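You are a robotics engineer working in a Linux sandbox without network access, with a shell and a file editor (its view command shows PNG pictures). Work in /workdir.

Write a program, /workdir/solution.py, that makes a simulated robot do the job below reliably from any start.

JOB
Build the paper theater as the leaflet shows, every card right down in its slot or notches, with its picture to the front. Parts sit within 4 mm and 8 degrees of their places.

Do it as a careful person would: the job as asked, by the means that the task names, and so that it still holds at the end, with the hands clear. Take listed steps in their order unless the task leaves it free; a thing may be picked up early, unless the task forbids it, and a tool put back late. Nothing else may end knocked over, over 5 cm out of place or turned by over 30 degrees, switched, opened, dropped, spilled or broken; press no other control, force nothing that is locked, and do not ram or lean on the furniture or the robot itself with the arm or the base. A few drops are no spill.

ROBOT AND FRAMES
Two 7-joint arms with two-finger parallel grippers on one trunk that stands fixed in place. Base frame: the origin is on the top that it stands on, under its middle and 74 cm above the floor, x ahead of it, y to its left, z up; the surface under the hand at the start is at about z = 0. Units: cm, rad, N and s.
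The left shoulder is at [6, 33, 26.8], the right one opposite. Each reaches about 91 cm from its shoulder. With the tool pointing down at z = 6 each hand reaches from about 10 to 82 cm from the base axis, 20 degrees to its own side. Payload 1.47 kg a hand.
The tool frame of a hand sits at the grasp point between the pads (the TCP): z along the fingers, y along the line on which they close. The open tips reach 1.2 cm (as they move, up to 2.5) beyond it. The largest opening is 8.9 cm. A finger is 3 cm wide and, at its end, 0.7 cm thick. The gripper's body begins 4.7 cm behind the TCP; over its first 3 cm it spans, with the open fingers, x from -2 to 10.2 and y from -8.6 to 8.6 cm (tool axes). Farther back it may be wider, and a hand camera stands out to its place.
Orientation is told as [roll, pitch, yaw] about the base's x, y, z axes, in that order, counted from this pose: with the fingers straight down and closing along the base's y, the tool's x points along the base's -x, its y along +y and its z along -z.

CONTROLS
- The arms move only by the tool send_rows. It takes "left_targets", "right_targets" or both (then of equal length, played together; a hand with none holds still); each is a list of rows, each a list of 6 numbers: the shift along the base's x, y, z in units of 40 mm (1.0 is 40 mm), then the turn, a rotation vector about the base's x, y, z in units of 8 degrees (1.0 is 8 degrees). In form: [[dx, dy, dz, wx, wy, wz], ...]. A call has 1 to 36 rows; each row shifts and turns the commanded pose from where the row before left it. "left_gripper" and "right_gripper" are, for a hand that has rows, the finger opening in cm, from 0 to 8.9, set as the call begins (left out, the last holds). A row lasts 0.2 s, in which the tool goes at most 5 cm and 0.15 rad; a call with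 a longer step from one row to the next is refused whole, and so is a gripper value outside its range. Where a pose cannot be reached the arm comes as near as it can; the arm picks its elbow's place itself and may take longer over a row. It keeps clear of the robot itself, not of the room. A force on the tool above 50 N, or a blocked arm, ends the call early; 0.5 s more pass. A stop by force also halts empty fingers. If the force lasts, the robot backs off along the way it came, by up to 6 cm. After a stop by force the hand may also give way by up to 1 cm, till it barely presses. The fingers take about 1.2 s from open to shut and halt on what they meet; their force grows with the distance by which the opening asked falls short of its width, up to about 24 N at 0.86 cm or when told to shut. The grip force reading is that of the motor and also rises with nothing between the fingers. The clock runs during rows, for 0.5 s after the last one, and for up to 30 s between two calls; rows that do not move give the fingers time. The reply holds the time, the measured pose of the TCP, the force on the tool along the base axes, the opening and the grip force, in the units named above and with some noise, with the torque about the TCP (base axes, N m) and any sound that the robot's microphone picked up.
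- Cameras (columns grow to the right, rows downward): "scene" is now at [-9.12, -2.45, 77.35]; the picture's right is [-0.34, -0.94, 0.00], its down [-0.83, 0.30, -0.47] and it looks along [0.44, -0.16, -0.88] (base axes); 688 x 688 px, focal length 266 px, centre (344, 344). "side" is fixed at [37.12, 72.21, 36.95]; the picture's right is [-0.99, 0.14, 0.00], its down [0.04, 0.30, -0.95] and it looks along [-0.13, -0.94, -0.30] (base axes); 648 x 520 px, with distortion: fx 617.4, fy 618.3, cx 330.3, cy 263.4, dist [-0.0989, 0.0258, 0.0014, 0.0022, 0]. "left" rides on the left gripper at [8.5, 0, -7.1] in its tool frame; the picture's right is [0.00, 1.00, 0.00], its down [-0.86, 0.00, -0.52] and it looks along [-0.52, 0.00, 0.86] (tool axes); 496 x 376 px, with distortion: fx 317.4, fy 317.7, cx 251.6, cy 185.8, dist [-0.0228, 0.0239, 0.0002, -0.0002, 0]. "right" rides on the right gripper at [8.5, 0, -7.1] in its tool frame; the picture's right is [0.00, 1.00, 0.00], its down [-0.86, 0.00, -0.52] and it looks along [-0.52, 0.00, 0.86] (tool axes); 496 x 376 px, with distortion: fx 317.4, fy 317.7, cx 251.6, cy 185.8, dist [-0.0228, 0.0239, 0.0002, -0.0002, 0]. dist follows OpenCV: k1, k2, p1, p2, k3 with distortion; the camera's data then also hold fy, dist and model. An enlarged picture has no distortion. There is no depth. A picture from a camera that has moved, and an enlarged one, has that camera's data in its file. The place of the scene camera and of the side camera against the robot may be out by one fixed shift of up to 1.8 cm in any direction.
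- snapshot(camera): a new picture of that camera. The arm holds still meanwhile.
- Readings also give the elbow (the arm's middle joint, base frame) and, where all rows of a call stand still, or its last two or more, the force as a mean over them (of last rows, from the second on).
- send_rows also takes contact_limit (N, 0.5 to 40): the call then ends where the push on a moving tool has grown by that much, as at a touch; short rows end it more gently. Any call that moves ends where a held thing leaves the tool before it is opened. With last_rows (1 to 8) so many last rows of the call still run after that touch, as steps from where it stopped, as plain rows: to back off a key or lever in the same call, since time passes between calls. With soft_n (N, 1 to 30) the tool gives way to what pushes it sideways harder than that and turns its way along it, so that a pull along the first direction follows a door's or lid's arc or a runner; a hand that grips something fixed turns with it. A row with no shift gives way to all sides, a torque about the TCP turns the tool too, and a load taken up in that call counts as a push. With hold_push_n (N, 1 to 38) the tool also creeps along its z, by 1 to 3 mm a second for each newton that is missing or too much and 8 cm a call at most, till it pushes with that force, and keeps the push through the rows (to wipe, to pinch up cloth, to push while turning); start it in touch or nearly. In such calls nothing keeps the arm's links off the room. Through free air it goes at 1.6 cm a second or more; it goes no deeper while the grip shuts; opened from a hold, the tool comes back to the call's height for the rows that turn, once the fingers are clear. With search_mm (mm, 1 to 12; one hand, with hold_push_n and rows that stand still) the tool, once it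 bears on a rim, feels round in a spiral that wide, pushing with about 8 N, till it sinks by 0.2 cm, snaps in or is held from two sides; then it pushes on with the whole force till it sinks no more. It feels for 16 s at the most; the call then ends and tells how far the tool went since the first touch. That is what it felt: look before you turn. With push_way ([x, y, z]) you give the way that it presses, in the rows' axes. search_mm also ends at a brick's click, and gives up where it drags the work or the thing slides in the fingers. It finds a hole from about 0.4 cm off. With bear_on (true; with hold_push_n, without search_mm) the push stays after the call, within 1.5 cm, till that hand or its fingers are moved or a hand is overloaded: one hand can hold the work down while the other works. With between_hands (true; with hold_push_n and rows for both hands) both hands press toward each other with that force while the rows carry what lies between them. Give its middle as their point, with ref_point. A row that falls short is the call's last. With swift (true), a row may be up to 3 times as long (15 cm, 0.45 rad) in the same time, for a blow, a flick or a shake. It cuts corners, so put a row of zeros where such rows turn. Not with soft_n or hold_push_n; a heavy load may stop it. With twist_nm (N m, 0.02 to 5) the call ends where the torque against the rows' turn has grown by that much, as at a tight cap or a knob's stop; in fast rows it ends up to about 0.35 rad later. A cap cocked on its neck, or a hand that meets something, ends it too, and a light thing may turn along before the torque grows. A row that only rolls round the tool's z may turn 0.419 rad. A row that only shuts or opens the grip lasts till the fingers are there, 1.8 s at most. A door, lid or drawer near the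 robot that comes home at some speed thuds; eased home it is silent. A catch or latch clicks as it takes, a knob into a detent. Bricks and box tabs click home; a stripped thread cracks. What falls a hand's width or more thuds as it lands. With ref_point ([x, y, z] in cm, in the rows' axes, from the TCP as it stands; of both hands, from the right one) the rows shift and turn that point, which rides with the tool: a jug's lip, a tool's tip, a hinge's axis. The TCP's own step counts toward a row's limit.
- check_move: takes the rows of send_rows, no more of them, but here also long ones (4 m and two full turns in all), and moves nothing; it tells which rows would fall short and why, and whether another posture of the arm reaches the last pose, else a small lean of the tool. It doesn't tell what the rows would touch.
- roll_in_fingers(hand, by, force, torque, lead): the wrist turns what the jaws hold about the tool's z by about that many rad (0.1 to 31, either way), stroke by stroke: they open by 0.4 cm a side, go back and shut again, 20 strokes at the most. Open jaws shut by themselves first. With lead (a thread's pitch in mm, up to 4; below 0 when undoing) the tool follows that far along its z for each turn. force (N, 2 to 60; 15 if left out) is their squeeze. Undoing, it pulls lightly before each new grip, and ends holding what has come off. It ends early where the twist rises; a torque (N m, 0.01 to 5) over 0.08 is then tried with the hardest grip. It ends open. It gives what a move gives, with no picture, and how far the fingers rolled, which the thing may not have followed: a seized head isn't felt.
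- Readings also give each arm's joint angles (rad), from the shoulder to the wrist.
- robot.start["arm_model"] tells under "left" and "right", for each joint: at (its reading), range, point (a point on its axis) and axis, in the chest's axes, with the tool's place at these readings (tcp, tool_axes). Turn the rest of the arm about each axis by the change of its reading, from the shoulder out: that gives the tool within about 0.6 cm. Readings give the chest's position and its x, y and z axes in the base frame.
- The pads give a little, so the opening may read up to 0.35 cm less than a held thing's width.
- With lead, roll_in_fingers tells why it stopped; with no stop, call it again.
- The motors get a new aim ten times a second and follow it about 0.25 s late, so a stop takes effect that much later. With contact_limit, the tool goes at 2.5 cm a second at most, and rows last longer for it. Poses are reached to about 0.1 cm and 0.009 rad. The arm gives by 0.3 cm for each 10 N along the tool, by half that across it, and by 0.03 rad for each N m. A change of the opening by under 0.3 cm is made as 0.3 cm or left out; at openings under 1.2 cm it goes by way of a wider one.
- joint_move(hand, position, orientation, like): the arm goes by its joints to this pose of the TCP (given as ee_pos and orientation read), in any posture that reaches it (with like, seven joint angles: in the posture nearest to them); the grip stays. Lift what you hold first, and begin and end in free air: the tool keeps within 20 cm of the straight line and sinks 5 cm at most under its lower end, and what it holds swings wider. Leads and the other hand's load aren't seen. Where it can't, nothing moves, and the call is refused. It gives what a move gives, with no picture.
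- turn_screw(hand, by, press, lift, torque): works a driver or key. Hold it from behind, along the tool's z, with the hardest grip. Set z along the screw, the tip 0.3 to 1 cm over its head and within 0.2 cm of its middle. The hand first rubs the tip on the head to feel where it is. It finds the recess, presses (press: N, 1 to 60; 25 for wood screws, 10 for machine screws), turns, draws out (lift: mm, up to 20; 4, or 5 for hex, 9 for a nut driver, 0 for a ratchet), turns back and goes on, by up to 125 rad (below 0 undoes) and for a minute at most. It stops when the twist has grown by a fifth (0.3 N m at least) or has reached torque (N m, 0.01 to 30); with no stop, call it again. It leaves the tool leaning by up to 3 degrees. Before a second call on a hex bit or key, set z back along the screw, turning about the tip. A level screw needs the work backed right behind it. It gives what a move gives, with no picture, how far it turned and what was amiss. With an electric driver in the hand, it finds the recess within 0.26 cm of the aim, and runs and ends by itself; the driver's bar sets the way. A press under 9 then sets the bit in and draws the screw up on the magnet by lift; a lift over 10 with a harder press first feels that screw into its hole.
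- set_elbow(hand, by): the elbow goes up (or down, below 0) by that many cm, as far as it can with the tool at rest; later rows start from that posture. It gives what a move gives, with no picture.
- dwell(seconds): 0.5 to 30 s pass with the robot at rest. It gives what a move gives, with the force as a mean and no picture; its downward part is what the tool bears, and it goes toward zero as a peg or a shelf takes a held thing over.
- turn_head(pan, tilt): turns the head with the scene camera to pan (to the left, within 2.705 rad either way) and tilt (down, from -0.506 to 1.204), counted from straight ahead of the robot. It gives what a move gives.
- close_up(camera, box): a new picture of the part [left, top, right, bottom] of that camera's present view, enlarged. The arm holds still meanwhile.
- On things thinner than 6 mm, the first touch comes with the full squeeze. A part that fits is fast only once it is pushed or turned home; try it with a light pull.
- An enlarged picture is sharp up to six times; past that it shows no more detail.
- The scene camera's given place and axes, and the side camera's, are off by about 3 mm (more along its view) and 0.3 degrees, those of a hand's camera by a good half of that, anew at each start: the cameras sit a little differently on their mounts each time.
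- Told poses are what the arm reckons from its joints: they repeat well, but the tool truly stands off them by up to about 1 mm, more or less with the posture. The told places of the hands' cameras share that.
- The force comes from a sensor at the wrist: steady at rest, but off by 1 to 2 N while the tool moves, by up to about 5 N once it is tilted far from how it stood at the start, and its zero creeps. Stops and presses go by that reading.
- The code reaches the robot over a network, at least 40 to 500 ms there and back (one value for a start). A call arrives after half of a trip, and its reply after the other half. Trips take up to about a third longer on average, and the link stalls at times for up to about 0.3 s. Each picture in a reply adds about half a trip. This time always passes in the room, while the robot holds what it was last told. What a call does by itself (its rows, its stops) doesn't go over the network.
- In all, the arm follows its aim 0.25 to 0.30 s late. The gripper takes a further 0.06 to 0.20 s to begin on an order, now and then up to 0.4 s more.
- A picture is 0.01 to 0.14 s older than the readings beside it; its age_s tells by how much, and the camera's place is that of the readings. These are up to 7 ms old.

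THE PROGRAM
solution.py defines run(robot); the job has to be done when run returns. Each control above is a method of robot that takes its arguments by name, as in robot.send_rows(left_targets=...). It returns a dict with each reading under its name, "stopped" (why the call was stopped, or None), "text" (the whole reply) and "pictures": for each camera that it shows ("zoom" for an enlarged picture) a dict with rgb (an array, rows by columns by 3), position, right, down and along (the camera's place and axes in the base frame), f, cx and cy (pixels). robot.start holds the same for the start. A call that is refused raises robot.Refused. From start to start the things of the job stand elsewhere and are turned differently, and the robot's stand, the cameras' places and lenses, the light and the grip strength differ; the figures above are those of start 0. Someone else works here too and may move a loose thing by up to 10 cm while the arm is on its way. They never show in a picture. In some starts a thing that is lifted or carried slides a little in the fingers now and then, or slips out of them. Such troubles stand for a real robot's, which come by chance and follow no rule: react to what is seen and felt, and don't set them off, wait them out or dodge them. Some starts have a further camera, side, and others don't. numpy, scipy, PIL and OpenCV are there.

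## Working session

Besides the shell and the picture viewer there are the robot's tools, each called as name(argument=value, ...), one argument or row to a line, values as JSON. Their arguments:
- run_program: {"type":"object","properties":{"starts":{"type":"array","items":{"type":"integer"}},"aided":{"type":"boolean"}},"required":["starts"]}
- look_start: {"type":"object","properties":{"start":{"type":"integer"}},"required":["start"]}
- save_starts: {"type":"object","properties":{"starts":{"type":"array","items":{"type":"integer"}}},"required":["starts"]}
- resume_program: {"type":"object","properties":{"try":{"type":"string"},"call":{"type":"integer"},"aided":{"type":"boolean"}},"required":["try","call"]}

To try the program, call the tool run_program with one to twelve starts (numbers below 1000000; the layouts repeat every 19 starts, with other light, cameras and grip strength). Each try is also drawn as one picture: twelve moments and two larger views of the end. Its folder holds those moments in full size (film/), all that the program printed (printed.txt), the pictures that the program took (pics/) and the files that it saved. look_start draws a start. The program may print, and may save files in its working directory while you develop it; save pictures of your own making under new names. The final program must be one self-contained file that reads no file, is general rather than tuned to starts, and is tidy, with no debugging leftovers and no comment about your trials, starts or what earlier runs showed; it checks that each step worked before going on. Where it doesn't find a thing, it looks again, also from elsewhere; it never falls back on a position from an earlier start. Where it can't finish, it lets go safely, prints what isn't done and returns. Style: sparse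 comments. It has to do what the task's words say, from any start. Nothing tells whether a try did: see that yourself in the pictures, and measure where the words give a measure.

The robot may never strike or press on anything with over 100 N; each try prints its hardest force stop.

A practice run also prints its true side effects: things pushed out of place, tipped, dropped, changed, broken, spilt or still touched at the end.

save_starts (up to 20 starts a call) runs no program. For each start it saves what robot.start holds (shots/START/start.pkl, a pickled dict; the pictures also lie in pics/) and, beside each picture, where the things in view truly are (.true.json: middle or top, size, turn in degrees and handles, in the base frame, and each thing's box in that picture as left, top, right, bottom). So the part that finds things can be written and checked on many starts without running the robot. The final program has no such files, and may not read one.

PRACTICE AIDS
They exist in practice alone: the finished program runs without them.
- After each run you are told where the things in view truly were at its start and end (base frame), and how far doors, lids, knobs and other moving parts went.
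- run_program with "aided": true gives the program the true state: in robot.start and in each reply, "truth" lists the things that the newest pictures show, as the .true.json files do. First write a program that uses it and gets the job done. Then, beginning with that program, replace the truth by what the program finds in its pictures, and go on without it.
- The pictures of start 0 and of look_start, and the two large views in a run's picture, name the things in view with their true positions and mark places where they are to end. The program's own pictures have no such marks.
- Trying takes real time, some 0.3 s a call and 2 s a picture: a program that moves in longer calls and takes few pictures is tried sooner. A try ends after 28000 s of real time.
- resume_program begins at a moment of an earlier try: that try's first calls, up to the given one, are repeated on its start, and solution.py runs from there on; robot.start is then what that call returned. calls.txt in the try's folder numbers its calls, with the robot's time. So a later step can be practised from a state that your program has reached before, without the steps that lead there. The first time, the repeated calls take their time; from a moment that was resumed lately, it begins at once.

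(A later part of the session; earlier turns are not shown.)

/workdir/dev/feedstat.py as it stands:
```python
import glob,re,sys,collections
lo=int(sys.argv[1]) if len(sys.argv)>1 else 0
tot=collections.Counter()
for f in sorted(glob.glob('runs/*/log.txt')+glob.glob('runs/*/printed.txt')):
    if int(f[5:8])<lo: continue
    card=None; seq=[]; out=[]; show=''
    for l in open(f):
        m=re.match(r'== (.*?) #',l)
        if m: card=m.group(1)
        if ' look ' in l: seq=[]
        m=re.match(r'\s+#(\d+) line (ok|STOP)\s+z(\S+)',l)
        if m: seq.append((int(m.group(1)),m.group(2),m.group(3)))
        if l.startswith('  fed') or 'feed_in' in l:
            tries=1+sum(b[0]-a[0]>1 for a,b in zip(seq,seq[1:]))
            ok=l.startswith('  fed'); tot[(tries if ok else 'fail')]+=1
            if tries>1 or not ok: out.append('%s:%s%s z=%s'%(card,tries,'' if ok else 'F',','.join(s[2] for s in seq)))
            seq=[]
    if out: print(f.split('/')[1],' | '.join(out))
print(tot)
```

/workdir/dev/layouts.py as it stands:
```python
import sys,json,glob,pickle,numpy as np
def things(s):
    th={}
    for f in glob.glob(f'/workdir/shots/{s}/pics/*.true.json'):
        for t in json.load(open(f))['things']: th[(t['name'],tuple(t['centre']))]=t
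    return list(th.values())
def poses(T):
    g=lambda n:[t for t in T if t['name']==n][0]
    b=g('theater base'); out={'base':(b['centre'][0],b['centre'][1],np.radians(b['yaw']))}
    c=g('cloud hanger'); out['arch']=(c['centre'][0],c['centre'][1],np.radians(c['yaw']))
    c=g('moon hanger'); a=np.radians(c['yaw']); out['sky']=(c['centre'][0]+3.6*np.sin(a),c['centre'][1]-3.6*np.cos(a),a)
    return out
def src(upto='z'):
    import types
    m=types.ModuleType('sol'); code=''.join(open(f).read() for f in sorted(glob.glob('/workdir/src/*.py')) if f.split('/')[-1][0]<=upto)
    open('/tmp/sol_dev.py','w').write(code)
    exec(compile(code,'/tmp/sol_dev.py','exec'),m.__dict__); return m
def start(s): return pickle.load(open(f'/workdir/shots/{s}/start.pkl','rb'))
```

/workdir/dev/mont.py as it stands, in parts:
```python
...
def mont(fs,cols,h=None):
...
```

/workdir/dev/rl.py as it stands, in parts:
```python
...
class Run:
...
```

run_program(
  starts=[39,50,54,46,47,51,56,42],
  aided=true,
)

```text
start 39: the program ran to its end; ended at 1586 s after 642 calls; force stops 0; side effects: none; picture: runs/037_start39/film.png
truly, at the start (base frame, cm): theater base middle [29.4, 1.8, 1.1], turned -14.0 degrees; night sky card middle [35.3, -22.2, 7.5], turned -91.0 degrees; hill card middle [30.9, 27.5, 4.3], turned -77.0 degrees; pine tree card middle [27.8, -27.3, 5.2], turned -91.0 degrees; cottage card middle [24.8, 22.0, 4.4], turned -77.0 degrees; hedgehog card middle [27.9, -17.8, 3.2], turned -91.0 degrees; toadstool card middle [22.8, 30.7, 3.6], turned -77.0 degrees; fence card middle [20.6, -22.0, 2.4], turned -91.0 degrees; stage arch middle [34.7, 28.3, 7.5], turned -77.0 degrees; notched rail middle [20.4, 25.0, 2.2], turned -77.0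 degrees; notched rail middle [24.2, -22.0, 2.2], turned -91.0 degrees; moon hanger middle [31.4, -22.1, 4.0], turned -91.0 degrees; cloud hanger middle [27.4, 26.7, 3.3], turned -77.0 degrees; leaflet middle [59.7, 0.5, 13.3], turned -100.0 degrees; mini mister middle [38.3, 48.5, 4.1], turned -90.0 degrees; black dauber middle [45.3, 48.5, 3.9], turned -105.0 degrees
truly, at the end (base frame, cm): theater base middle [29.1, 2.0, 1.1], turned -14.0 degrees; night sky card middle [30.6, 7.8, 7.7], turned -14.0 degrees; hill card middle [30.0, 5.5, 4.5], turned -14.0 degrees; pine tree card middle [24.9, 4.3, 5.3], turned -15.0 degrees; cottage card middle [32.7, 2.3, 4.6], turned -14.0 degrees; hedgehog card middle [27.5, 1.2, 3.4], turned -14.0 degrees; toadstool card middle [34.2, -0.6, 3.8], turned -14.0 degrees; fence card middle [28.2, -1.5, 2.6], turned -14.0 degrees; stage arch middle [27.6, -3.8, 7.7], turned -14.0 degrees; notched rail middle [21.3, 4.0, 14.2], turned -104.0 degrees; notched rail middle [36.8, 0.0, 14.2], turned -104.0 degrees; moon hanger middle [29.6, 4.3, 12.8], turned -14.0 degrees; cloud hanger middle [28.5, -0.3, 13.5], turned -14.0 degrees; heart page middle [13.8, -70.3, 1.5], turned -88.0 degrees; dauber cap middle [24.3, 62.5, 1.0], turned 90.0 degrees; dauber cap middle [24.3, 55.5, 1.0], turned 90.0 degrees
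TRUTH bad=0: night 0.01 -0.01 0.00 y0 t0 | hill -0.00 0.01 0 END t1586 calls 642 pics 139 cpu 264

start 50: the program ran to its end; ended at 1025 s after 410 calls; force stops 0; side effects: none; picture: runs/037_start50/film.png
truly, at the start (base frame, cm): theater base middle [30.8, 1.1, 1.1], turned -162.0 degrees; night sky card middle [39.0, -31.3, 7.5], turned -91.0 degrees; hill card middle [33.2, 26.2, 4.3], turned -93.0 degrees; pine tree card middle [31.4, -36.3, 5.2], turned -91.0 degrees; cottage card middle [25.8, 22.6, 4.4], turned -93.0 degrees; hedgehog card middle [31.6, -26.8, 3.2], turned -91.0 degrees; toadstool card middle [26.3, 31.6, 3.6], turned -93.0 degrees; fence card middle [24.3, -31.0, 2.4], turned -91.0 degrees; stage arch middle [37.1, 26.0, 7.5], turned -93.0 degrees; notched rail middle [22.4, 26.8, 2.2], turned -93.0 degrees; notched rail middle [27.9, -31.1, 2.2], turned -91.0 degrees; moon hanger middle [35.1, -31.2, 4.0], turned -91.0 degrees; cloud hanger middle [29.6, 26.4, 3.3], turned -93.0 degrees; leaflet middle [57.7, -0.4, 13.3], turned -83.0 degrees; mini mister middle [33.3, 43.5, 4.1], turned -90.0 degrees; card holder middle [29.6, 26.4, 0.9], turned -93.0 degrees
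truly, at the end (base frame, cm): theater base middle [30.7, 1.1, 1.1], turned -162.0 degrees; night sky card middle [32.5, -4.6, 7.7], turned -162.0 degrees; hill card middle [31.8, -2.3, 4.5], turned -162.0 degrees; pine tree card middle [35.4, 1.4, 5.3], turned -162.0 degrees; cottage card middle [27.8, -1.0, 4.6], turned -162.0 degrees; hedgehog card middle [31.5, 2.7, 3.4], turned -162.0 degrees; toadstool card middle [24.9, 0.6, 3.8], turned -162.0 degrees; fence card middle [29.6, 4.6, 2.6], turned -162.0 degrees; stage arch middle [28.9, 6.9, 7.7], turned -162.0 degrees; notched rail middle [38.3, 3.6, 14.2], turned -72.0 degrees; notched rail middle [23.1, -1.3, 14.2], turned -72.0 degrees; moon hanger middle [31.4, -1.1, 12.8], turned -162.0 degrees; cloud hanger middle [29.9, 3.4, 13.5], turned -162.0 degrees; flower page middle [17.8, -75.3, 1.5], turned -92.0 degrees; heart page middle [8.8, -75.3, 1.5], turned -88.0 degrees
TRUTH bad=0: night 0.03 -0.02 0.00 y0 t0 | hill -0.01 -0.03 END t1024 calls 410 pics 92 cpu 73

start 54: the program ran to its end; ended at 946 s after 384 calls; force stops 0; side effects: none; picture: runs/037_start54/film.png
truly, at the start (base frame, cm): theater base middle [27.5, -7.1, 1.1], turned -176.0 degrees; night sky card middle [43.4, -30.4, 7.5], turned -81.0 degrees; hill card middle [30.6, 22.1, 4.3], turned -103.0 degrees; pine tree card middle [36.8, -36.7, 5.2], turned -81.0 degrees; cottage card middle [22.7, 19.8, 4.4], turned -103.0 degrees; hedgehog card middle [35.3, -27.3, 3.2], turned -81.0 degrees; toadstool card middle [24.7, 28.6, 3.6], turned -103.0 degrees; fence card middle [28.9, -32.7, 2.4], turned -81.0 degrees; stage arch middle [34.4, 21.3, 7.5], turned -103.0 degrees; notched rail middle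 [20.1, 24.5, 2.2], turned -103.0 degrees; notched rail middle [32.5, -32.1, 2.2], turned -81.0 degrees; moon hanger middle [39.6, -31.0, 4.0], turned -81.0 degrees; cloud hanger middle [27.1, 22.9, 3.3], turned -103.0 degrees; leaflet middle [61.4, -9.3, 13.3], turned -89.0 degrees; black dauber middle [45.3, 43.5, 3.9], turned -105.0 degrees; mini mister middle [38.3, 43.5, 4.1], turned -90.0 degrees
truly, at the end (base frame, cm): theater base middle [27.6, -7.0, 1.1], turned -176.0 degrees; night sky card middle [28.1, -13.0, 7.7], turned -176.0 degrees; hill card middle [28.0, -10.6, 4.5], turned -176.0 degrees; pine tree card middle [32.3, -7.8, 5.3], turned -176.0 degrees; cottage card middle [24.3, -8.5, 4.6], turned -176.0 degrees; hedgehog card middle [28.8, -5.7, 3.4], turned -176.0 degrees; toadstool card middle [22.0, -6.3, 3.8], turned -176.0 degrees; fence card middle [27.4, -3.4, 2.6], turned -175.0 degrees; stage arch middle [27.2, -1.0, 7.7], turned -176.0 degrees; notched rail middle [35.6, -6.4, 14.2], turned -86.0 degrees; notched rail middle [19.7, -7.6, 14.2], turned -86.0 degrees; moon hanger middle [27.8, -9.4, 12.8], turned -176.0 degrees; cloud hanger middle [27.5, -4.6, 13.5], turned -175.0 degrees; heart page middle [13.8, -75.3, 1.5], turned -88.0 degrees
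TRUTH bad=0: night -0.01 0.02 0.00 y-1 t0 | hill -0.11 0.02 END t945 calls 384 pics 90 cpu 73

start 46: the program ran to its end; ended at 971 s after 410 calls; force stops 0; side effects: none; picture: runs/037_start46/film.png
truly, at the start (base frame, cm): theater base middle [23.9, -5.4, 1.1], turned 24.0 degrees; night sky card middle [45.3, -32.2, 7.5], turned -66.0 degrees; hill card middle [26.8, 20.4, 4.3], turned -106.0 degrees; pine tree card middle [40.5, -40.0, 5.2], turned -66.0 degrees; cottage card middle [18.8, 18.5, 4.4], turned -106.0 degrees; hedgehog card middle [36.7, -31.3, 3.2], turned -66.0 degrees; toadstool card middle [21.3, 27.2, 3.6], turned -106.0 degrees; fence card middle [31.9, -38.2, 2.4], turned -66.0 degrees; stage arch middle [30.5, 19.3, 7.5], turned -106.0 degrees; notched rail middle [16.4, 23.3, 2.2], turned -106.0 degrees; notched rail middle [35.2, -36.7, 2.2], turned -66.0 degrees; moon hanger middle [41.7, -33.8, 4.0], turned -66.0 degrees; cloud hanger middle [23.4, 21.4, 3.3], turned -106.0 degrees; mini mister middle [38.3, 38.5, 4.1], turned -90.0 degrees; black dauber middle [45.3, 38.5, 3.9], turned -105.0 degrees; leaflet middle [62.5, 5.8, 13.3], turned -96.0 degrees
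truly, at the end (base frame, cm): theater base middle [23.8, -5.4, 1.1], turned 24.0 degrees; night sky card middle [21.3, 0.1, 7.7], turned 24.0 degrees; hill card middle [22.3, -2.1, 4.5], turned 24.0 degrees; pine tree card middle [19.1, -6.2, 5.3], turned 24.0 degrees; cottage card middle [26.4, -2.9, 4.6], turned 24.0 degrees; hedgehog card middle [23.0, -7.0, 3.4], turned 24.0 degrees; toadstool card middle [29.4, -4.2, 3.8], turned 24.0 degrees; fence card middle [25.3, -8.7, 2.6], turned 24.0 degrees; stage arch middle [26.2, -10.9, 7.7], turned 24.0 degrees; notched rail middle [16.4, -8.7, 14.2], turned 114.0 degrees; notched rail middle [31.0, -2.1, 14.2], turned 114.0 degrees; moon hanger middle [22.8, -3.2, 12.8], turned 24.0 degrees; cloud hanger middle [24.7, -7.6, 13.5], turned 24.0 degrees
TRUTH bad=0: night -0.05 0.04 0.00 y0 t0 | hill -0.03 0.02 0 END t970 calls 410 pics 94 cpu 68

start 47: the program ran to its end; ended at 826 s after 381 calls; force stops 0; side effects: none; picture: runs/037_start47/film.png
truly, at the start (base frame, cm): theater base middle [37.6, 1.7, 1.1], turned 149.0 degrees; night sky card middle [37.2, -29.9, 7.5], turned -122.0 degrees; hill card middle [33.2, 31.7, 4.3], turned -94.0 degrees; pine tree card middle [28.1, -30.4, 5.2], turned -122.0 degrees; cottage card middle [25.8, 28.2, 4.4], turned -94.0 degrees; hedgehog card middle [33.1, -22.3, 3.2], turned -122.0 degrees; toadstool card middle [26.4, 37.2, 3.6], turned -94.0 degrees; fence card middle [24.7, -22.2, 2.4], turned -122.0 degrees; stage arch middle [37.1, 31.5, 7.5], turned -94.0 degrees; notched rail middle [22.5, 32.5, 2.2], turned -94.0 degrees; notched rail middle [27.7, -24.1, 2.2], turned -122.0 degrees; moon hanger middle [33.9, -27.9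, 4.0], turned -122.0 degrees; cloud hanger middle [29.7, 32.0, 3.3], turned -94.0 degrees; black dauber middle [45.3, 48.5, 3.9], turned -105.0 degrees; mini mister middle [38.3, 48.5, 4.1], turned -90.0 degrees; pink dauber middle [45.3, 55.5, 3.9], turned -65.0 degrees
truly, at the end (base frame, cm): theater base middle [37.6, 1.8, 1.1], turned 149.0 degrees; night sky card middle [34.6, -3.4, 7.7], turned 149.0 degrees; hill card middle [35.7, -1.3, 4.5], turned 149.0 degrees; pine tree card middle [41.0, -1.6, 5.3], turned 149.0 degrees; cottage card middle [34.0, 2.5, 4.6], turned 149.0 degrees; hedgehog card middle [39.4, 2.1, 3.4], turned 150.0 degrees; toadstool card middle [33.4, 5.6, 3.8], turned 149.0 degrees; fence card middle [39.4, 4.9, 2.6], turned 149.0 degrees; stage arch middle [40.7, 6.9, 7.7], turned 149.0 degrees; notched rail middle [44.5, -2.3, 14.2], turned 59.0 degrees; notched rail middle [30.7, 5.8, 14.2], turned 59.0 degrees; moon hanger middle [36.4, -0.3, 12.8], turned 150.0 degrees; cloud hanger middle [38.8, 3.8, 13.5], turned 149.0 degrees; heart page middle [13.8, -70.3, 1.5], turned -88.0 degrees; dauber cap middle [24.3, 62.5, 1.0], turned 90.0 degrees; dauber cap middle [24.3, 55.5, 1.0], turned 90.0 degrees
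TRUTH bad=0: night -0.04 0.00 0.00 y-1 t0 | hill 0.07 0.04 0 END t826 calls 381 pics 90 cpu 70

start 51: the program ran to its end; ended at 898 s after 408 calls; force stops 0; side effects: none; picture: runs/037_start51/film.png
truly, at the start (base frame, cm): theater base middle [21.0, 13.2, 1.1], turned -39.0 degrees; night sky card middle [28.7, -14.5, 7.5], turned -95.0 degrees; hill card middle [41.5, 40.0, 4.3], turned -105.0 degrees; pine tree card middle [20.9, -19.1, 5.2], turned -95.0 degrees; cottage card middle [33.6, 38.0, 4.4], turned -105.0 degrees; hedgehog card middle [21.7, -9.6, 3.2], turned -95.0 degrees; toadstool card middle [35.8, 46.7, 3.6], turned -105.0 degrees; fence card middle [14.1, -13.3, 2.4], turned -95.0 degrees; stage arch middle [45.3, 39.1, 7.5], turned -105.0 degrees; notched rail middle [31.1, 42.8, 2.2], turned -105.0 degrees; notched rail middle [17.7, -13.6, 2.2], turned -95.0 degrees; moon hanger middle [24.9, -14.2, 4.0], turned -95.0 degrees; cloud hanger middle [38.0, 40.9, 3.3], turned -105.0 degrees; mini mister middle [38.3, 58.5, 4.1], turned -90.0 degrees; black dauber middle [45.3, 58.5, 3.9], turned -105.0 degrees; card holder middle [38.0, 40.9, 0.9], turned -105.0 degrees
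truly, at the end (base frame, cm): theater base middle [21.0, 13.2, 1.1], turned -39.0 degrees; night sky card middle [24.7, 17.9, 7.7], turned -39.0 degrees; hill card middle [23.2, 16.1, 4.5], turned -39.0 degrees; pine tree card middle [18.2, 17.0, 5.4], turned -39.0 degrees; cottage card middle [24.5, 12.0, 4.6], turned -39.0 degrees; hedgehog card middle [19.2, 13.1, 3.4], turned -39.0 degrees; toadstool card middle [24.6, 8.8, 3.8], turned -39.0 degrees; fence card middle [18.7, 10.5, 2.6], turned -39.0 degrees; stage arch middle [17.2, 8.6, 7.7], turned -39.0 degrees; notched rail middle [14.7, 18.3, 14.2], turned -129.0 degrees; notched rail middle [27.2, 8.3, 14.2], turned 51.0 degrees; moon hanger middle [22.5, 15.1, 12.8], turned -39.0 degrees; cloud hanger middle [19.5, 11.4, 13.5], turned -39.0 degrees; heart page middle [13.8, -60.3, 1.5], turned -88.0 degrees; flower page middle [22.8, -60.3, 1.5], turned -92.0 degrees; page rest middle [13.8, -60.3, 0.6], turned -90.0 degrees
TRUTH bad=0: night -0.06 -0.02 0.00 y-0 t0 | hill -0.10 0.04 END t898 calls 408 pics 95 cpu 86

start 56: the program ran to its end; ended at 784 s after 372 calls; force stops 0; side effects: none; picture: runs/037_start56/film.png
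truly, at the start (base frame, cm): theater base middle [34.9, -7.3, 1.1], turned -4.0 degrees; night sky card middle [35.5, -33.4, 7.5], turned -81.0 degrees; hill card middle [30.3, 19.3, 4.3], turned -62.0 degrees; pine tree card middle [29.0, -39.8, 5.2], turned -81.0 degrees; cottage card middle [25.9, 12.4, 4.4], turned -62.0 degrees; hedgehog card middle [27.5, -30.4, 3.2], turned -81.0 degrees; toadstool card middle [21.6, 20.3, 3.6], turned -62.0 degrees; fence card middle [21.1, -35.8, 2.4], turned -81.0 degrees; stage arch middle [33.7, 21.2, 7.5], turned -62.0 degrees; notched rail middle [20.9, 14.2, 2.2], turned -62.0 degrees; notched rail middle [24.6, -35.2, 2.2], turned -81.0 degrees; moon hanger middle [31.7, -34.1, 4.0], turned -81.0 degrees; cloud hanger middle [27.2, 17.6, 3.3], turned -62.0 degrees; card holder middle [27.2, 17.6, 0.9], turned -62.0 degrees; mini mister middle [38.3, 38.5, 4.1], turned -90.0 degrees; stamp scrubber middle [31.3, 38.5, 3.1], turned -60.0 degrees
truly, at the end (base frame, cm): theater base middle [34.9, -7.2, 1.1], turned -4.0 degrees; night sky card middle [35.3, -1.2, 7.7], turned -4.0 degrees; hill card middle [35.2, -3.6, 4.5], turned -4.0 degrees; pine tree card middle [30.4, -5.8, 5.3], turned -4.0 degrees; cottage card middle [38.4, -6.2, 4.6], turned -4.0 degrees; hedgehog card middle [33.6, -8.3, 3.4], turned -4.0 degrees; toadstool card middle [40.5, -8.8, 3.8], turned -4.0 degrees; fence card middle [34.8, -10.8, 2.6], turned -4.0 degrees; stage arch middle [34.5, -13.2, 7.7], turned -4.0 degrees; notched rail middle [26.9, -6.7, 14.2], turned 86.0 degrees; notched rail middle [42.9, -7.7, 14.2], turned 86.0 degrees; moon hanger middle [35.1, -4.8, 12.8], turned -4.0 degrees; cloud hanger middle [34.8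, -9.6, 13.5], turned -3.0 degrees
TRUTH bad=0: night -0.02 0.01 0.00 y0 t0 | hill 0.05 0.01 0. END t784 calls 372 pics 89 cpu 60

start 42: the program ran to its end; ended at 1022 s after 456 calls; force stops 0; side effects: none; picture: runs/037_start42/film.png
truly, at the start (base frame, cm): theater base middle [14.4, 0.3, 1.1], turned 89.0 degrees; night sky card middle [33.4, -24.6, 7.5], turned -79.0 degrees; hill card middle [31.1, 26.6, 4.3], turned -104.0 degrees; pine tree card middle [27.1, -31.1, 5.2], turned -79.0 degrees; cottage card middle [23.1, 24.6, 4.4], turned -104.0 degrees; hedgehog card middle [25.3, -21.7, 3.2], turned -79.0 degrees; toadstool card middle [25.4, 33.3, 3.6], turned -104.0 degrees; fence card middle [19.1, -27.3, 2.4], turned -79.0 degrees; stage arch middle [34.8, 25.7, 7.5], turned -104.0 degrees; notched rail middle [20.6, 29.3, 2.2], turned -104.0 degrees; notched rail middle [22.6, -26.6, 2.2], turned -79.0 degrees; moon hanger middle [29.7, -25.3, 4.0], turned -79.0 degrees; cloud hanger middle [27.6, 27.5, 3.3], turned -104.0 degrees; leaflet middle [53.6, 6.8, 13.3], turned -93.0 degrees; black dauber middle [35.3, 48.5, 3.9], turned -105.0 degrees; pink dauber middle [35.3, 55.5, 3.9], turned -65.0 degrees
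truly, at the end (base frame, cm): theater base middle [14.5, 0.3, 1.1], turned 89.0 degrees; night sky card middle [8.5, 0.5, 7.7], turned 89.0 degrees; hill card middle [10.9, 0.4, 4.5], turned 89.0 degrees; pine tree card middle [13.3, -4.2, 5.3], turned 90.0 degrees; cottage card middle [13.3, 3.8, 4.6], turned 89.0 degrees; hedgehog card middle [15.7, -0.9, 3.4], turned 90.0 degrees; toadstool card middle [15.8, 5.9, 3.8], turned 89.0 degrees; fence card middle [18.1, 0.3, 2.6], turned 90.0 degrees; stage arch middle [20.5, 0.3, 7.7], turned 89.0 degrees; notched rail middle [14.4, -7.6, 14.2], turned 179.0 degrees; notched rail middle [14.6, 8.4, 14.2], turned 179.0 degrees; moon hanger middle [12.1, 0.4, 12.8], turned 90.0 degrees; cloud hanger middle [16.9, 0.4, 13.5], turned 89.0 degrees; spray top middle [21.3, 62.5, 1.7], turned 90.0 degrees; dauber cap middle [14.3, 62.5, 1.0], turned 90.0 degrees; spritz bottle middle [28.3, 55.5, 4.0], turned -90.0 degrees
TRUTH bad=0: night 0.10 0.00 0.00 y0 t0 | hill 0.04 0.00 0.0 END t1021 calls 456 pics 102 cpu 81
```

```bash
cd /workdir; for d in runs/037_*; do echo "#### $d"; grep -E '^(>>)|!|grasp|slide|berth|laid|Not fin|Trace|inspected' $d/log.txt | cut -c1-230; done; python3 dev/feedstat.py 37
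```

```text
#### runs/037_start39
   ! #115 press_home: Trouble the card is not right down in its place
>> recover hill #115 t251
  grasp left c14.4 lean -0 tip(2.4 6.7) pitch 40 z[ 0.23  0.6  -0.76] -> theater base
   ! #159 show: Trouble the head camera does not make out the card in the fingers
   ! #164 show: Trouble the head camera does not make out the card in the fingers
   ! #169 show: Trouble the head camera does not make out the card in the fingers
   ! #174 show: Trouble the head camera does not make out the card in the fingers
   ! #179 show: Trouble the head camera does not make out the card in the fingers
  #185 laid down [12.015 16.005  0.   ]
>> recover hill #185 t421
  no grasp
  slide right c16.0 n19 o6.0 lean 0 edge -5.29 to c(3.5 14.0 0.2) n[-0. -0.  1.] up[-0.69 -0.72 -0.  ]
>> recover hill #211 t503
  no grasp
  slide left c12.5 n6 o6.0 lean 0 edge -5.29 to c(0.5 13.3 0.2) n[ 0. -0.  1.] up[ 0.05 -1.   -0.  ]
>> recover hill #230 t564
  no grasp
  slide left c13.1 n6 o2.5 lean 0 edge -5.29 to c(0.6 14.1 0.2) n[ 0. -0.  1.] up[-0.07 -1.   -0.  ]
>> recover hill #248 t626
  grasp left c26.1 lean -120 tip(-7.8 2.2) pitch -0 z[ 0.98  0.19 -0.  ] -> None
  slide left c14.6 n6 o2.5 lean 0 edge -5.29 to c(0.2 14.7 0.2) n[ 0. -0.  1.] up[-0.32 -0.95 -0.  ]
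>> recover hill #267 t687
  grasp left c22.6 lean -120 tip(-5.0 1.0) pitch -0 z[ 1.    0.04 -0.  ] -> None
  slide left c16.5 n9 o6.0 lean 0 edge -5.29 to c(-0.1 13.8 0.2) n[-0. -0.  1.] up[-0.81 -0.59 -0.  ]
>> recover hill #285 t743
  grasp left c22.5 lean -90 tip(-6.7 3.7) pitch 0 z[ 0.87  0.49 -0.  ] -> None
  slide left c17.3 n8 o2.5 lean 0 edge -5.29 to c(-0.1 14.7 0.2) n[ 0. -0.  1.] up[-0.81 -0.59 -0.  ]
>> recover hill #304 t813
  grasp left c12.3 lean -60 tip(-6.7 6.1) pitch 0 z[ 0.72  0.69 -0.  ] -> theater base
  #363 inspected night 0.77/260 hill 1.00/240 
  #513 inspected night 1.00/258 hill 1.00/213 pine 1.00/60 cottage 1.00/80 hedgehog 0.98/99 toadstool 0.98/48 
  #639 inspected night 1.00/222 hill 1.00/44 pine 1.00/21 cottage 1.00/32 hedgehog 1.00/24 toadstool 0.00/0 stage 1.00/222 left 1.00/121 right 1.00/122 moon 0.98/272 cloud 0.98/265 
#### runs/037_start42
  #311 inspected night 1.00/257 hill 1.00/214 pine 1.00/60 cottage 1.00/80 hedgehog 0.99/99 toadstool 1.00/47 
  #453 inspected night 1.00/221 hill 1.00/46 pine 1.00/22 cottage 1.00/33 hedgehog 1.00/22 toadstool 0.00/0 stage 1.00/222 left 1.00/117 right 1.00/121 moon 0.98/267 cloud 0.99/262 
#### runs/037_start46
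  #276 inspected night 1.00/257 hill 1.00/213 pine 1.00/60 cottage 0.99/80 hedgehog 0.98/99 toadstool 1.00/49 
  #408 inspected night 1.00/220 hill 1.00/45 pine 1.00/22 cottage 1.00/33 hedgehog 1.00/21 toadstool 0.00/0 stage 1.00/221 left 1.00/118 right 1.00/123 moon 0.99/272 cloud 0.99/263 
#### runs/037_start47
  #252 inspected night 1.00/257 hill 1.00/213 pine 1.00/60 cottage 0.99/80 hedgehog 0.99/99 toadstool 1.00/48 
  #379 inspected night 1.00/220 hill 1.00/44 pine 1.00/21 cottage 1.00/33 hedgehog 1.00/23 toadstool 0.00/0 stage 1.00/223 left 1.00/120 right 1.00/123 moon 0.99/269 cloud 0.99/265 
#### runs/037_start50
  #263 inspected night 0.98/261 hill 1.00/213 pine 1.00/60 cottage 0.99/80 hedgehog 0.98/99 toadstool 1.00/47 
  #407 inspected night 1.00/223 hill 1.00/45 pine 1.00/20 cottage 1.00/33 hedgehog 1.00/26 toadstool 0.00/0 stage 0.97/223 left 1.00/122 right 0.98/126 moon 0.97/276 cloud 0.98/266 
#### runs/037_start51
  #272 inspected night 1.00/258 hill 1.00/213 pine 1.00/60 cottage 1.00/80 hedgehog 0.99/99 toadstool 1.00/48 
  #405 inspected night 1.00/221 hill 1.00/44 pine 1.00/22 cottage 1.00/33 hedgehog 1.00/23 toadstool 0.00/0 stage 0.99/223 left 1.00/119 right 1.00/126 moon 0.99/270 cloud 0.99/265 
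#### runs/037_start54
  #249 inspected night 1.00/260 hill 1.00/213 pine 1.00/60 cottage 0.99/80 hedgehog 0.97/99 toadstool 0.96/49 
  #381 inspected night 1.00/221 hill 1.00/47 pine 1.00/20 cottage 1.00/33 hedgehog 1.00/22 toadstool 0.00/0 stage 1.00/219 left 1.00/116 right 1.00/117 moon 0.99/269 cloud 0.99/260 
#### runs/037_start56
  #244 inspected night 1.00/170 hill 1.00/143 pine 1.00/40 cottage 0.98/63 hedgehog 0.97/64 toadstool 1.00/33 
  #370 inspected night 1.00/220 hill 1.00/44 pine 1.00/20 cottage 1.00/33 hedgehog 1.00/20 toadstool 0.00/0 stage 1.00/223 left 1.00/114 right 0.99/134 moon 0.98/269 cloud 1.00/265 
037_start39 hill:4 z=2.27,2.01,2.27,2.00,2.68,2.68,2.26,1.89
037_start42 hedgehog:2 z=1.89,1.92,0.73
037_start50 hedgehog:4 z=1.81,1.80,2.12,2.11,2.04,2.02,0.64
037_start51 left rail:2 z=13.49,13.49,12.54
037_start56 fence:3 z=2.51,2.49,2.61,2.61,2.02,0.72
Counter({1: 95, 4: 2, 2: 2, 3: 1})
```

```bash
cd /workdir && awk '/^== hill/{p=1} /^>> recover hill #185/{p=0} p' runs/037_start39/log.txt | cut -c1-220; echo ......; awk '/^>> recover hill #304/{p=1} /^== pine/{p=0} p' runs/037_start39/log.txt | cut -c1-220; grep TRUTH runs/037_*/log.txt | cut -c1-420
```

```text
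== hill #69 t148 left cost 1.4 lean -36 u -9.7
  #74 look (27.37 26.77 -77.20°) q1.00 n101 reach 0 d(0.01 -0.01 -0.01°)
  #76 look (27.39 26.77 -77.17°) q1.00 n74 reach 0 d(0.00 0.02 0.02°)
  #83 show q0.98 d [-0.084 -0.001] 0.53° raw [-0.21 -0.08]
  #88 look (29.35 1.79 -14.09°) q1.00 n224 reach 0 d(-0.04 0.01 -0.10°)
  #90 look (29.37 1.76 -14.19°) q1.00 n148 reach 0 d(0.03 -0.03 -0.10°)
    #91 line STOP z2.27 err [-0.01  0.03  0.02] [-4. -4.  5.] F [0.0, -0.1, 0.6] 0.32 3.5
    #92 line ok   z2.01 err [0.01 0.04 0.26] [ -2. -12.   3.] F [-3.3, 1.2, 3.1] 0.28 8
    #95 line ok   z2.27 err [ 0.04 -0.03  0.01] [-4.  0.  4.] F [0.1, -0.7, -0.5] 0.28 3.5
    #96 line ok   z2.00 err [0.02 0.05 0.23] [ 3. -9.  7.] F [-0.8, 1.0, 3.7] 0.28 8
    #99 line STOP z2.68 err [ 0.06 -0.12  0.46] [-5. -1. -4.] F [0.1, 0.4, 0.8] 0.28 3.5
    #100 line STOP z2.68 err [ 0.05 -0.14  0.46] [-5. -1. -4.] F [-0.2, 0.0, 1.1] 0.28 3.5
    #103 line ok   z2.26 err [-0.02  0.09 -0.01] [6. 1. 4.] F [0.5, 1.4, 0.4] 0.28 3.5
    #104 line ok   z1.89 err [-0.    0.05  0.13] [ 4. -7.  1.] F [0.2, 1.7, 3.4] 0.28 8
  fed 0.13
  press with left yaw -90 cost 0.0
  #110 look (29.19 1.93 -14.28°) q1.00 n165 reach 0 d(-0.21 0.12 -0.09°)
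    #112 line STOP z11.69 err [-0.03  0.01 -1.64] [-4. -2. -2.] F [-0.1, 0.3, 1.3] 0.0 4
    #113 line STOP z11.69 err [-0.01  0.01 -1.64] [-4. -2. -2.] F [0.3, 0.4, 2.0] 0.0 10
   ! #115 press_home: Trouble the card is not right down in its place
>> recover hill #115 t251
  #127 verdict n3 r0.85 l0.11 c(30.6 5.2 5.2) n[ 0.25  0.97 -0.02] up[-0.1   0.05  0.99] mid [30.4  5.3  5.5] T[30.4, 5.4, 5.3] y-14 t6
  #134 verdict n5 r0.68 l0.00 c(30.6 5.2 5.6) n[-0.25 -0.97  0.03] up[ 0.02 -0.04 -1.  ] mid [30.4  5.2  5.3] T[30.4, 5.4, 5.3] y-14 t6
  #144 verdict n8 r0.84 l0.09 c(30.6 5.3 5.1) n[ 0.25  0.97 -0.  ] up[-0.09  0.02  1.  ] mid [30.4  5.4  5.4] T[30.4, 5.4, 5.3] y-14 t6
  grasp left c14.4 lean -0 tip(2.4 6.7) pitch 40 z[ 0.23  0.6  -0.76] -> theater base
  #149 shut True 0.64 [-0.6, -1.3, 0.8]
    picture True front toward camera True
    picture True front toward camera False
    picture True front toward camera False
    picture True front toward camera True
   ! #159 show: Trouble the head camera does not make out the card in the fingers
    picture True front toward camera False
    picture True front toward camera True
    picture True front toward camera True
    picture True front toward camera False
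   ! #164 show: Trouble the head camera does not make out the card in the fingers
    picture True front toward camera True
    picture True front toward camera False
    picture True front toward camera False
    picture True front toward camera True
   ! #169 show: Trouble the head camera does not make out the card in the fingers
    picture True front toward camera False
    picture True front toward camera True
    picture True front toward camera True
    picture True front toward camera False
   ! #174 show: Trouble the head camera does not make out the card in the fingers
    picture True front toward camera True
    picture True front toward camera False
    picture True front toward camera False
    picture True front toward camera True
   ! #179 show: Trouble the head camera does not make out the card in the fingers
  #185 laid down [12.015 16.005  0.   ]
......
>> recover hill #304 t813
  #313 verdict n2 r1.21 l0.63 c(-2.3 14.2 0.2) n[ 0. -0.  1.] up[ 0.24 -0.97 -0.  ] mid [-2.4 13.9  0.2] T[-2.3, 13.9, 0.2] y14 t90
  grasp left c12.3 lean -60 tip(-6.7 6.1) pitch 0 z[ 0.72  0.69 -0.  ] -> theater base
  #321 shut True 0.28 [-0.4, 0.1, 1.1]
   REFUSED #326 joint_move left [ 0.86 -0.61 -0.14  2.31  0.38  1.69  2.67] it found no way there; nothing moved
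    picture False front toward camera False
    picture False front toward camera True
  #330 show q0.90 d [-0.074  0.213] 0.26° raw [-0.07  0.21]
  #335 look (29.05 2.08 -14.21°) q1.00 n167 reach 0 d(-0.17 0.11 0.08°)
  #337 look (29.07 2.05 -14.24°) q1.00 n166 reach 0 d(0.02 -0.02 -0.04°)
    #338 line STOP z2.27 err [ 0.02 -0.01  0.02] [-4. -0.  2.] F [-0.4, 0.2, 1.5] 0.32 3.5
    #339 line ok   z1.87 err [ 0.   -0.03  0.13] [-1. -3.  0.] F [-0.4, 0.6, 4.2] 0.32 8
  fed 0.13
  press with left yaw -90 cost 0.0
  #345 look (29.14 2.04 -14.22°) q1.00 n166 reach 0 d(0.07 0.01 0.02°)
    #347 line STOP z10.61 err [-0.05  0.02 -0.56] [3. 0. 3.] F [-0.4, 0.0, 1.4] 0.0 4
  pressed -0.04
  #363 inspected night 0.77/260 hill 1.00/240 
runs/037_start39/log.txt:TRUTH bad=0: night 0.01 -0.01 0.00 y0 t0 | hill -0.00 0.01 0.05 y0 t0 | pine -0.04 -0.02 -0.05 y-1 t1 | cottage 0.01 -0.01 0.05 y0 t0 | hedgehog -0.15 0.03 -0.00 y0 t0 | toadstool -0.01 -0.04 -0.04 y0 t1 | fence 0.00 -0.01 0.05 y0 t0 | stage -0.01 0.01 0.00 y0 t0 | left -0.05 -0.01 0.00 y0 t0 | right -0.04 -0.02 0.00 y0 t0 | moon -0.09 -0.05 0.00 y0 t0 | cloud -0.01 0.02 0.05 y0 t0
runs/037_start42/log.txt:TRUTH bad=0: night 0.10 0.00 0.00 y0 t0 | hill 0.04 0.00 0.05 y0 t0 | pine 0.08 -0.08 -0.05 y1 t1 | cottage 0.08 0.06 0.05 y0 t0 | hedgehog 0.02 -0.02 0.00 y1 t0 | toadstool 0.02 -0.00 -0.04 y0 t1 | fence 0.06 0.00 0.05 y1 t0 | stage 0.10 0.00 0.00 y0 t0 | left 0.10 -0.04 0.00 y0 t0 | right 0.10 0.04 0.00 y0 t0 | moon 0.06 0.00 0.00 y1 t0 | cloud 0.14 0.00 0.05 y0 t0
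runs/037_start46/log.txt:TRUTH bad=0: night -0.05 0.04 0.00 y0 t0 | hill -0.03 0.02 0.05 y0 t0 | pine -0.02 -0.02 -0.05 y0 t1 | cottage -0.01 0.03 0.05 y0 t0 | hedgehog -0.18 0.06 -0.00 y0 t0 | toadstool 0.00 0.02 -0.04 y0 t1 | fence 0.03 -0.02 0.05 y0 t0 | stage -0.04 -0.00 0.00 y0 t0 | left -0.10 -0.00 0.00 y0 t0 | right -0.08 0.09 0.00 y0 t0 | moon -0.02 0.02 0.00 y0 t0 | cloud -0.07 0.02 0.05 y0 t0
runs/037_start47/log.txt:TRUTH bad=0: night -0.04 0.00 0.00 y-1 t0 | hill 0.07 0.04 0.05 y-1 t0 | pine -0.05 0.01 -0.05 y-1 t1 | cottage 0.06 0.02 0.05 y-1 t0 | hedgehog -0.20 0.03 -0.00 y0 t0 | toadstool -0.06 0.04 -0.04 y-1 t1 | fence 0.01 0.02 0.05 y-1 t0 | stage -0.10 0.03 0.00 y-1 t0 | left -0.03 0.05 0.00 y-1 t0 | right -0.02 0.04 0.00 y-1 t0 | moon -0.03 0.02 0.00 y0 t0 | cloud -0.02 0.07 0.05 y-1 t0
runs/037_start50/log.txt:TRUTH bad=0: night 0.03 -0.02 0.00 y0 t0 | hill -0.01 -0.03 0.05 y0 t0 | pine 0.03 -0.05 -0.05 y0 t1 | cottage 0.00 -0.09 0.05 y0 t0 | hedgehog -0.05 -0.08 -0.00 y0 t0 | toadstool 0.08 -0.10 -0.04 y0 t1 | fence -0.02 -0.07 0.05 y0 t0 | stage -0.06 -0.07 0.00 y0 t0 | left -0.00 -0.06 0.00 y0 t0 | right -0.03 -0.04 0.00 y0 t0 | moon 0.01 -0.09 0.00 y0 t0 | cloud 0.06 -0.03 0.05 y0 t0
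runs/037_start51/log.txt:TRUTH bad=0: night -0.06 -0.02 0.00 y-0 t0 | hill -0.10 0.04 0.05 y-0 t0 | pine 0.04 0.01 0.05 y-0 t0 | cottage 0.08 0.05 0.05 y-0 t0 | hedgehog -0.14 -0.00 -0.00 y-0 t0 | toadstool -0.04 0.02 -0.04 y-0 t1 | fence -0.10 0.05 0.05 y-0 t0 | stage -0.08 0.03 0.00 y-0 t0 | left -0.11 0.03 0.00 y-0 t0 | right -0.10 0.06 0.00 y-0 t0 | moon -0.02 0.02 0.00 y-0 t0 | cloud -0.04 0.06 0.05 y-0 t0
runs/037_start54/log.txt:TRUTH bad=0: night -0.01 0.02 0.00 y-1 t0 | hill -0.11 0.02 0.05 y-1 t0 | pine -0.02 -0.02 -0.05 y-1 t1 | cottage 0.01 0.03 0.05 y-1 t0 | hedgehog -0.10 0.00 0.00 y-1 t0 | toadstool -0.08 0.05 -0.04 y-1 t0 | fence -0.09 -0.00 0.05 y0 t0 | stage -0.09 -0.01 0.00 y-1 t0 | left -0.02 0.05 0.00 y-1 t0 | right -0.08 -0.04 0.00 y-1 t2 | moon -0.00 0.01 0.00 y-1 t0 | cloud -0.10 -0.00 0.05 y0 t0
runs/037_start56/log.txt:TRUTH bad=0: night -0.02 0.01 0.00 y0 t0 | hill 0.05 0.01 0.05 y0 t0 | pine 0.01 -0.12 -0.05 y0 t1 | cottage 0.02 0.04 0.05 y0 t0 | hedgehog -0.02 0.01 -0.00 y0 t0 | toadstool 0.10 -0.01 -0.04 y0 t0 | fence 0.15 0.00 0.05 y0 t0 | stage 0.02 -0.01 0.00 y0 t0 | left -0.02 -0.06 0.00 y0 t1 | right 0.02 0.06 0.00 y0 t0 | moon 0.03 0.01 0.00 y0 t0 | cloud 0.07 -0.00 0.05 y1 t0
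```

```bash
cd /workdir && export OMP_NUM_THREADS=1 OPENBLAS_NUM_THREADS=1 && cat dev/rl.py dev/v_look.py dev/mont.py; python3 - <<'E'
import sys; sys.path.insert(0,'dev')
from rl import *
R=Run('037_start39')
for n,name,k,r in R.log:
    if 144<=n<=186: print(n,name,r.get('left_opening'),r.get('left_ee_pos'),list(r.get('pictures',{})),[ (t['centre'],t['yaw'],t['tilt']) for t in r.get('truth',[]) if t['name'].startswith('hill')] if r.get('pictures') else '')
E
```

```text
import sys,glob,pickle,cv2,numpy as np
sys.path.insert(0,'/workdir/dev')
from layouts import *
from mont import mont
np.set_printoptions(precision=3,suppress=True,linewidth=220)
class Run:
    def __init__(s,run):
        s.dir=(glob.glob(f'/workdir/runs/{run}') or glob.glob(f'/workdir/runs/{run}*'))[0].rstrip('/'); d=pickle.load(open(s.dir+'/log.pkl','rb')); s.__dict__.update(d)
        files=sorted(f for f in glob.glob(s.dir+'/pics/*.png') if not f.split('/')[-1].startswith('000_'))
        s.pics={}; s.call={}; i=0; s.reading={}; last=s.start
        for n,name,k,r in s.log:
            if 'left_ee_pos' in r: last=r
            for c,p in r.get('pictures',{}).items():
                i+=1; s.pics[i]=dict(p,file=files[i-1],cam=c,n=n); s.reading[i]=last
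    def pic(s,i):
        p=s.pics[i]; return dict(p,rgb=cv2.imread(p['file'])[:,:,::-1].copy())
    def at(s,n): return [i for i,p in s.pics.items() if p['n']==n][0]
    def fitview(s,S,f):
        v=S.View(s.pic(f[1])); v.pose=f[3]; v.clear=np.unpackbits(f[-1])[:v.clear.size].reshape(v.clear.shape); return v
import sys; sys.path.insert(0,'/workdir/dev')
from rl import *
S=src(); base=S.make_kit()[0]; ims=[]
for a in sys.argv[1:]:
    run,n=a.split(':'); R=Run(run); p=R.at(int(n)); f=[f for f in R.fits if f[0]=='board' and f[1]==p][0]; byname={c.name:c for c in S.make_kit()[2]}
    pose=f[7][0]; v=S.without_cards(R.fitview(S,f),base,pose,[(byname[n],l) for n,l in f[5]]); k=2
    im=R.pic(p)['rgb']; im=(im*(0.6+0.4*v.clear[...,None])).astype(np.uint8); im=cv2.resize(im,None,fx=k,fy=k,interpolation=cv2.INTER_CUBIC)
    seen,off,shows=S.nearest_edges(v,pose,S.board_edges(base,v.eye(pose)),S.WOOD,0.25)
    for q,e,s in zip(v.project(S.apply(pose,seen.points)),v.project(S.apply(pose,seen.points+8*off[:,None]*seen.normals)),shows):
        q,e=[tuple(np.round((x+0.5)*k-0.5).astype(int).tolist()) for x in (q,e)]
        cv2.circle(im,q,1,(0,255,0) if s else (255,0,0),-1)
        if s: cv2.line(im,q,e,(255,255,0))
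    ims.append(im)
if len(ims)%2: ims.append(ims[0]*0)
cv2.imwrite('/tmp/v.png',np.vstack([np.hstack(ims[i:i+2]) for i in range(0,len(ims),2)])[:,:,::-1])
import sys,cv2,numpy as np,glob
# mont.py out cols scale files...
def mont(fs,cols,h=None):
    ims=[]
    for f in fs:
        im=cv2.imread(f) if isinstance(f,str) else f
        if h: im=cv2.resize(im,(int(im.shape[1]*h/im.shape[0]),h),interpolation=cv2.INTER_AREA if h<im.shape[0] else cv2.INTER_CUBIC)
        if isinstance(f,str): cv2.putText(im,f.split('/')[-1][:-4],(4,16),0,.5,(0,255,255),1)
        ims.append(im)
    H=max(i.shape[0] for i in ims); W=max(i.shape[1] for i in ims)
    rows=(len(ims)+cols-1)//cols
    g=np.zeros((rows*H,cols*W,3),np.uint8)
    for k,im in enumerate(ims): g[k//cols*H:k//cols*H+im.shape[0],k%cols*W:k%cols*W+im.shape[1]]=im
    return g
if __name__=='__main__':
    cv2.imwrite(sys.argv[1],mont(sys.argv[4:],int(sys.argv[2]),int(sys.argv[3]) or None))
144 snapshot None None ['left'] [([30.4, 5.4, 5.3], -14.0, 6)]
145 send_rows 2.16 [32.77, 15.22, 22.59] [] 
146 joint_move 2.16 [31.53, 2.56, 24.48] [] 
147 send_rows 2.16 [31.51, 2.57, 12.05] [] 
148 send_rows 2.16 [31.97, 3.7, 10.59] [] 
149 send_rows 0.64 [31.96, 3.65, 10.6] [] 
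150 send_rows 0.36 [31.98, 3.7, 14.6] [] 
151 send_rows 0.32 [31.97, 3.76, 27.4] [] 
152 joint_move 0.32 [25.85, 1.97, 28.37] [] 
153 joint_move 0.32 [16.34, 1.85, 29.16] [] 
154 joint_move 0.32 [14.98, 9.01, 28.94] [] 
155 send_rows 0.32 [14.99, 8.97, 28.95] [] 
156 close_up None None ['zoom'] [([10.8, 10.0, 24.3], -70.0, 43)]
157 joint_move 0.32 [14.96, 8.99, 28.96] [] 
158 send_rows 0.32 [14.98, 8.99, 28.98] [] 
159 close_up None None ['zoom'] [([13.7, 6.0, 23.6], 110.0, 17)]
160 send_rows 0.32 [14.98, 8.99, 28.98] [] 
161 close_up None None ['zoom'] [([13.7, 6.0, 23.6], 110.0, 18)]
162 joint_move 0.32 [14.96, 9.03, 29.03] [] 
163 send_rows 0.32 [14.96, 9.03, 29.01] [] 
164 close_up None None ['zoom'] [([10.8, 10.1, 24.3], -70.0, 41)]
165 send_rows 0.32 [14.96, 9.03, 29.02] [] 
166 close_up None None ['zoom'] [([10.8, 10.1, 24.3], -70.0, 41)]
167 joint_move 0.32 [14.97, 9.0, 28.99] [] 
168 send_rows 0.32 [14.98, 8.99, 29.0] [] 
169 close_up None None ['zoom'] [([13.6, 6.0, 23.6], 110.0, 20)]
170 send_rows 0.32 [14.98, 9.0, 29.0] [] 
171 close_up None None ['zoom'] [([13.6, 5.9, 23.6], 110.0, 20)]
172 joint_move 0.32 [15.0, 9.03, 28.98] [] 
173 send_rows 0.32 [14.99, 9.04, 28.97] [] 
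174 close_up None None ['zoom'] [([11.0, 10.2, 24.2], -70.0, 39)]
175 send_rows 0.32 [14.99, 9.04, 28.97] [] 
176 close_up None None ['zoom'] [([11.0, 10.2, 24.2], -70.0, 38)]
177 joint_move 0.32 [14.98, 9.0, 29.03] [] 
178 send_rows 0.32 [14.98, 9.0, 29.03] [] 
179 close_up None None ['zoom'] [([13.5, 5.9, 23.7], 110.0, 22)]
180 joint_move 0.32 [16.06, 18.19, 26.53] [] 
181 send_rows 0.32 [16.01, 18.22, 8.45] [] 
182 send_rows 0.28 [16.09, 18.23, 6.98] [] 
183 send_rows 3.0 [16.08, 18.23, 6.98] [] 
184 send_rows 3.0 [20.99, 18.24, 11.97] [] 
185 send_rows 3.0 [21.0, 18.29, 22.1] [] 
186 joint_move 3.0 [15.13, 60.76, 43.38] [] 
```

```bash
cd /workdir && export OMP_NUM_THREADS=1 OPENBLAS_NUM_THREADS=1 && python3 - <<'E'
import sys; sys.path.insert(0,'dev')
from rl import *
R=Run('037_start39')
fs=[R.pics[i]['file'] for i in R.pics if R.pics[i]['n'] in (110,156,159)]+[R.pics[i]['file'] for i in R.pics if 118<=R.pics[i]['n']<=127]
print(fs)
cv2.imwrite('/tmp/v.png',mont(fs,3,420))
E
```

```text
['/workdir/runs/037_start39/pics/136_left.png', '/workdir/runs/037_start39/pics/189_zoom.png', '/workdir/runs/037_start39/pics/192_zoom.png', '/workdir/runs/037_start39/pics/146_zoom.png', '/workdir/runs/037_start39/pics/147_zoom.png', '/workdir/runs/037_start39/pics/152_left.png', '/workdir/runs/037_start39/pics/156_left.png']
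```

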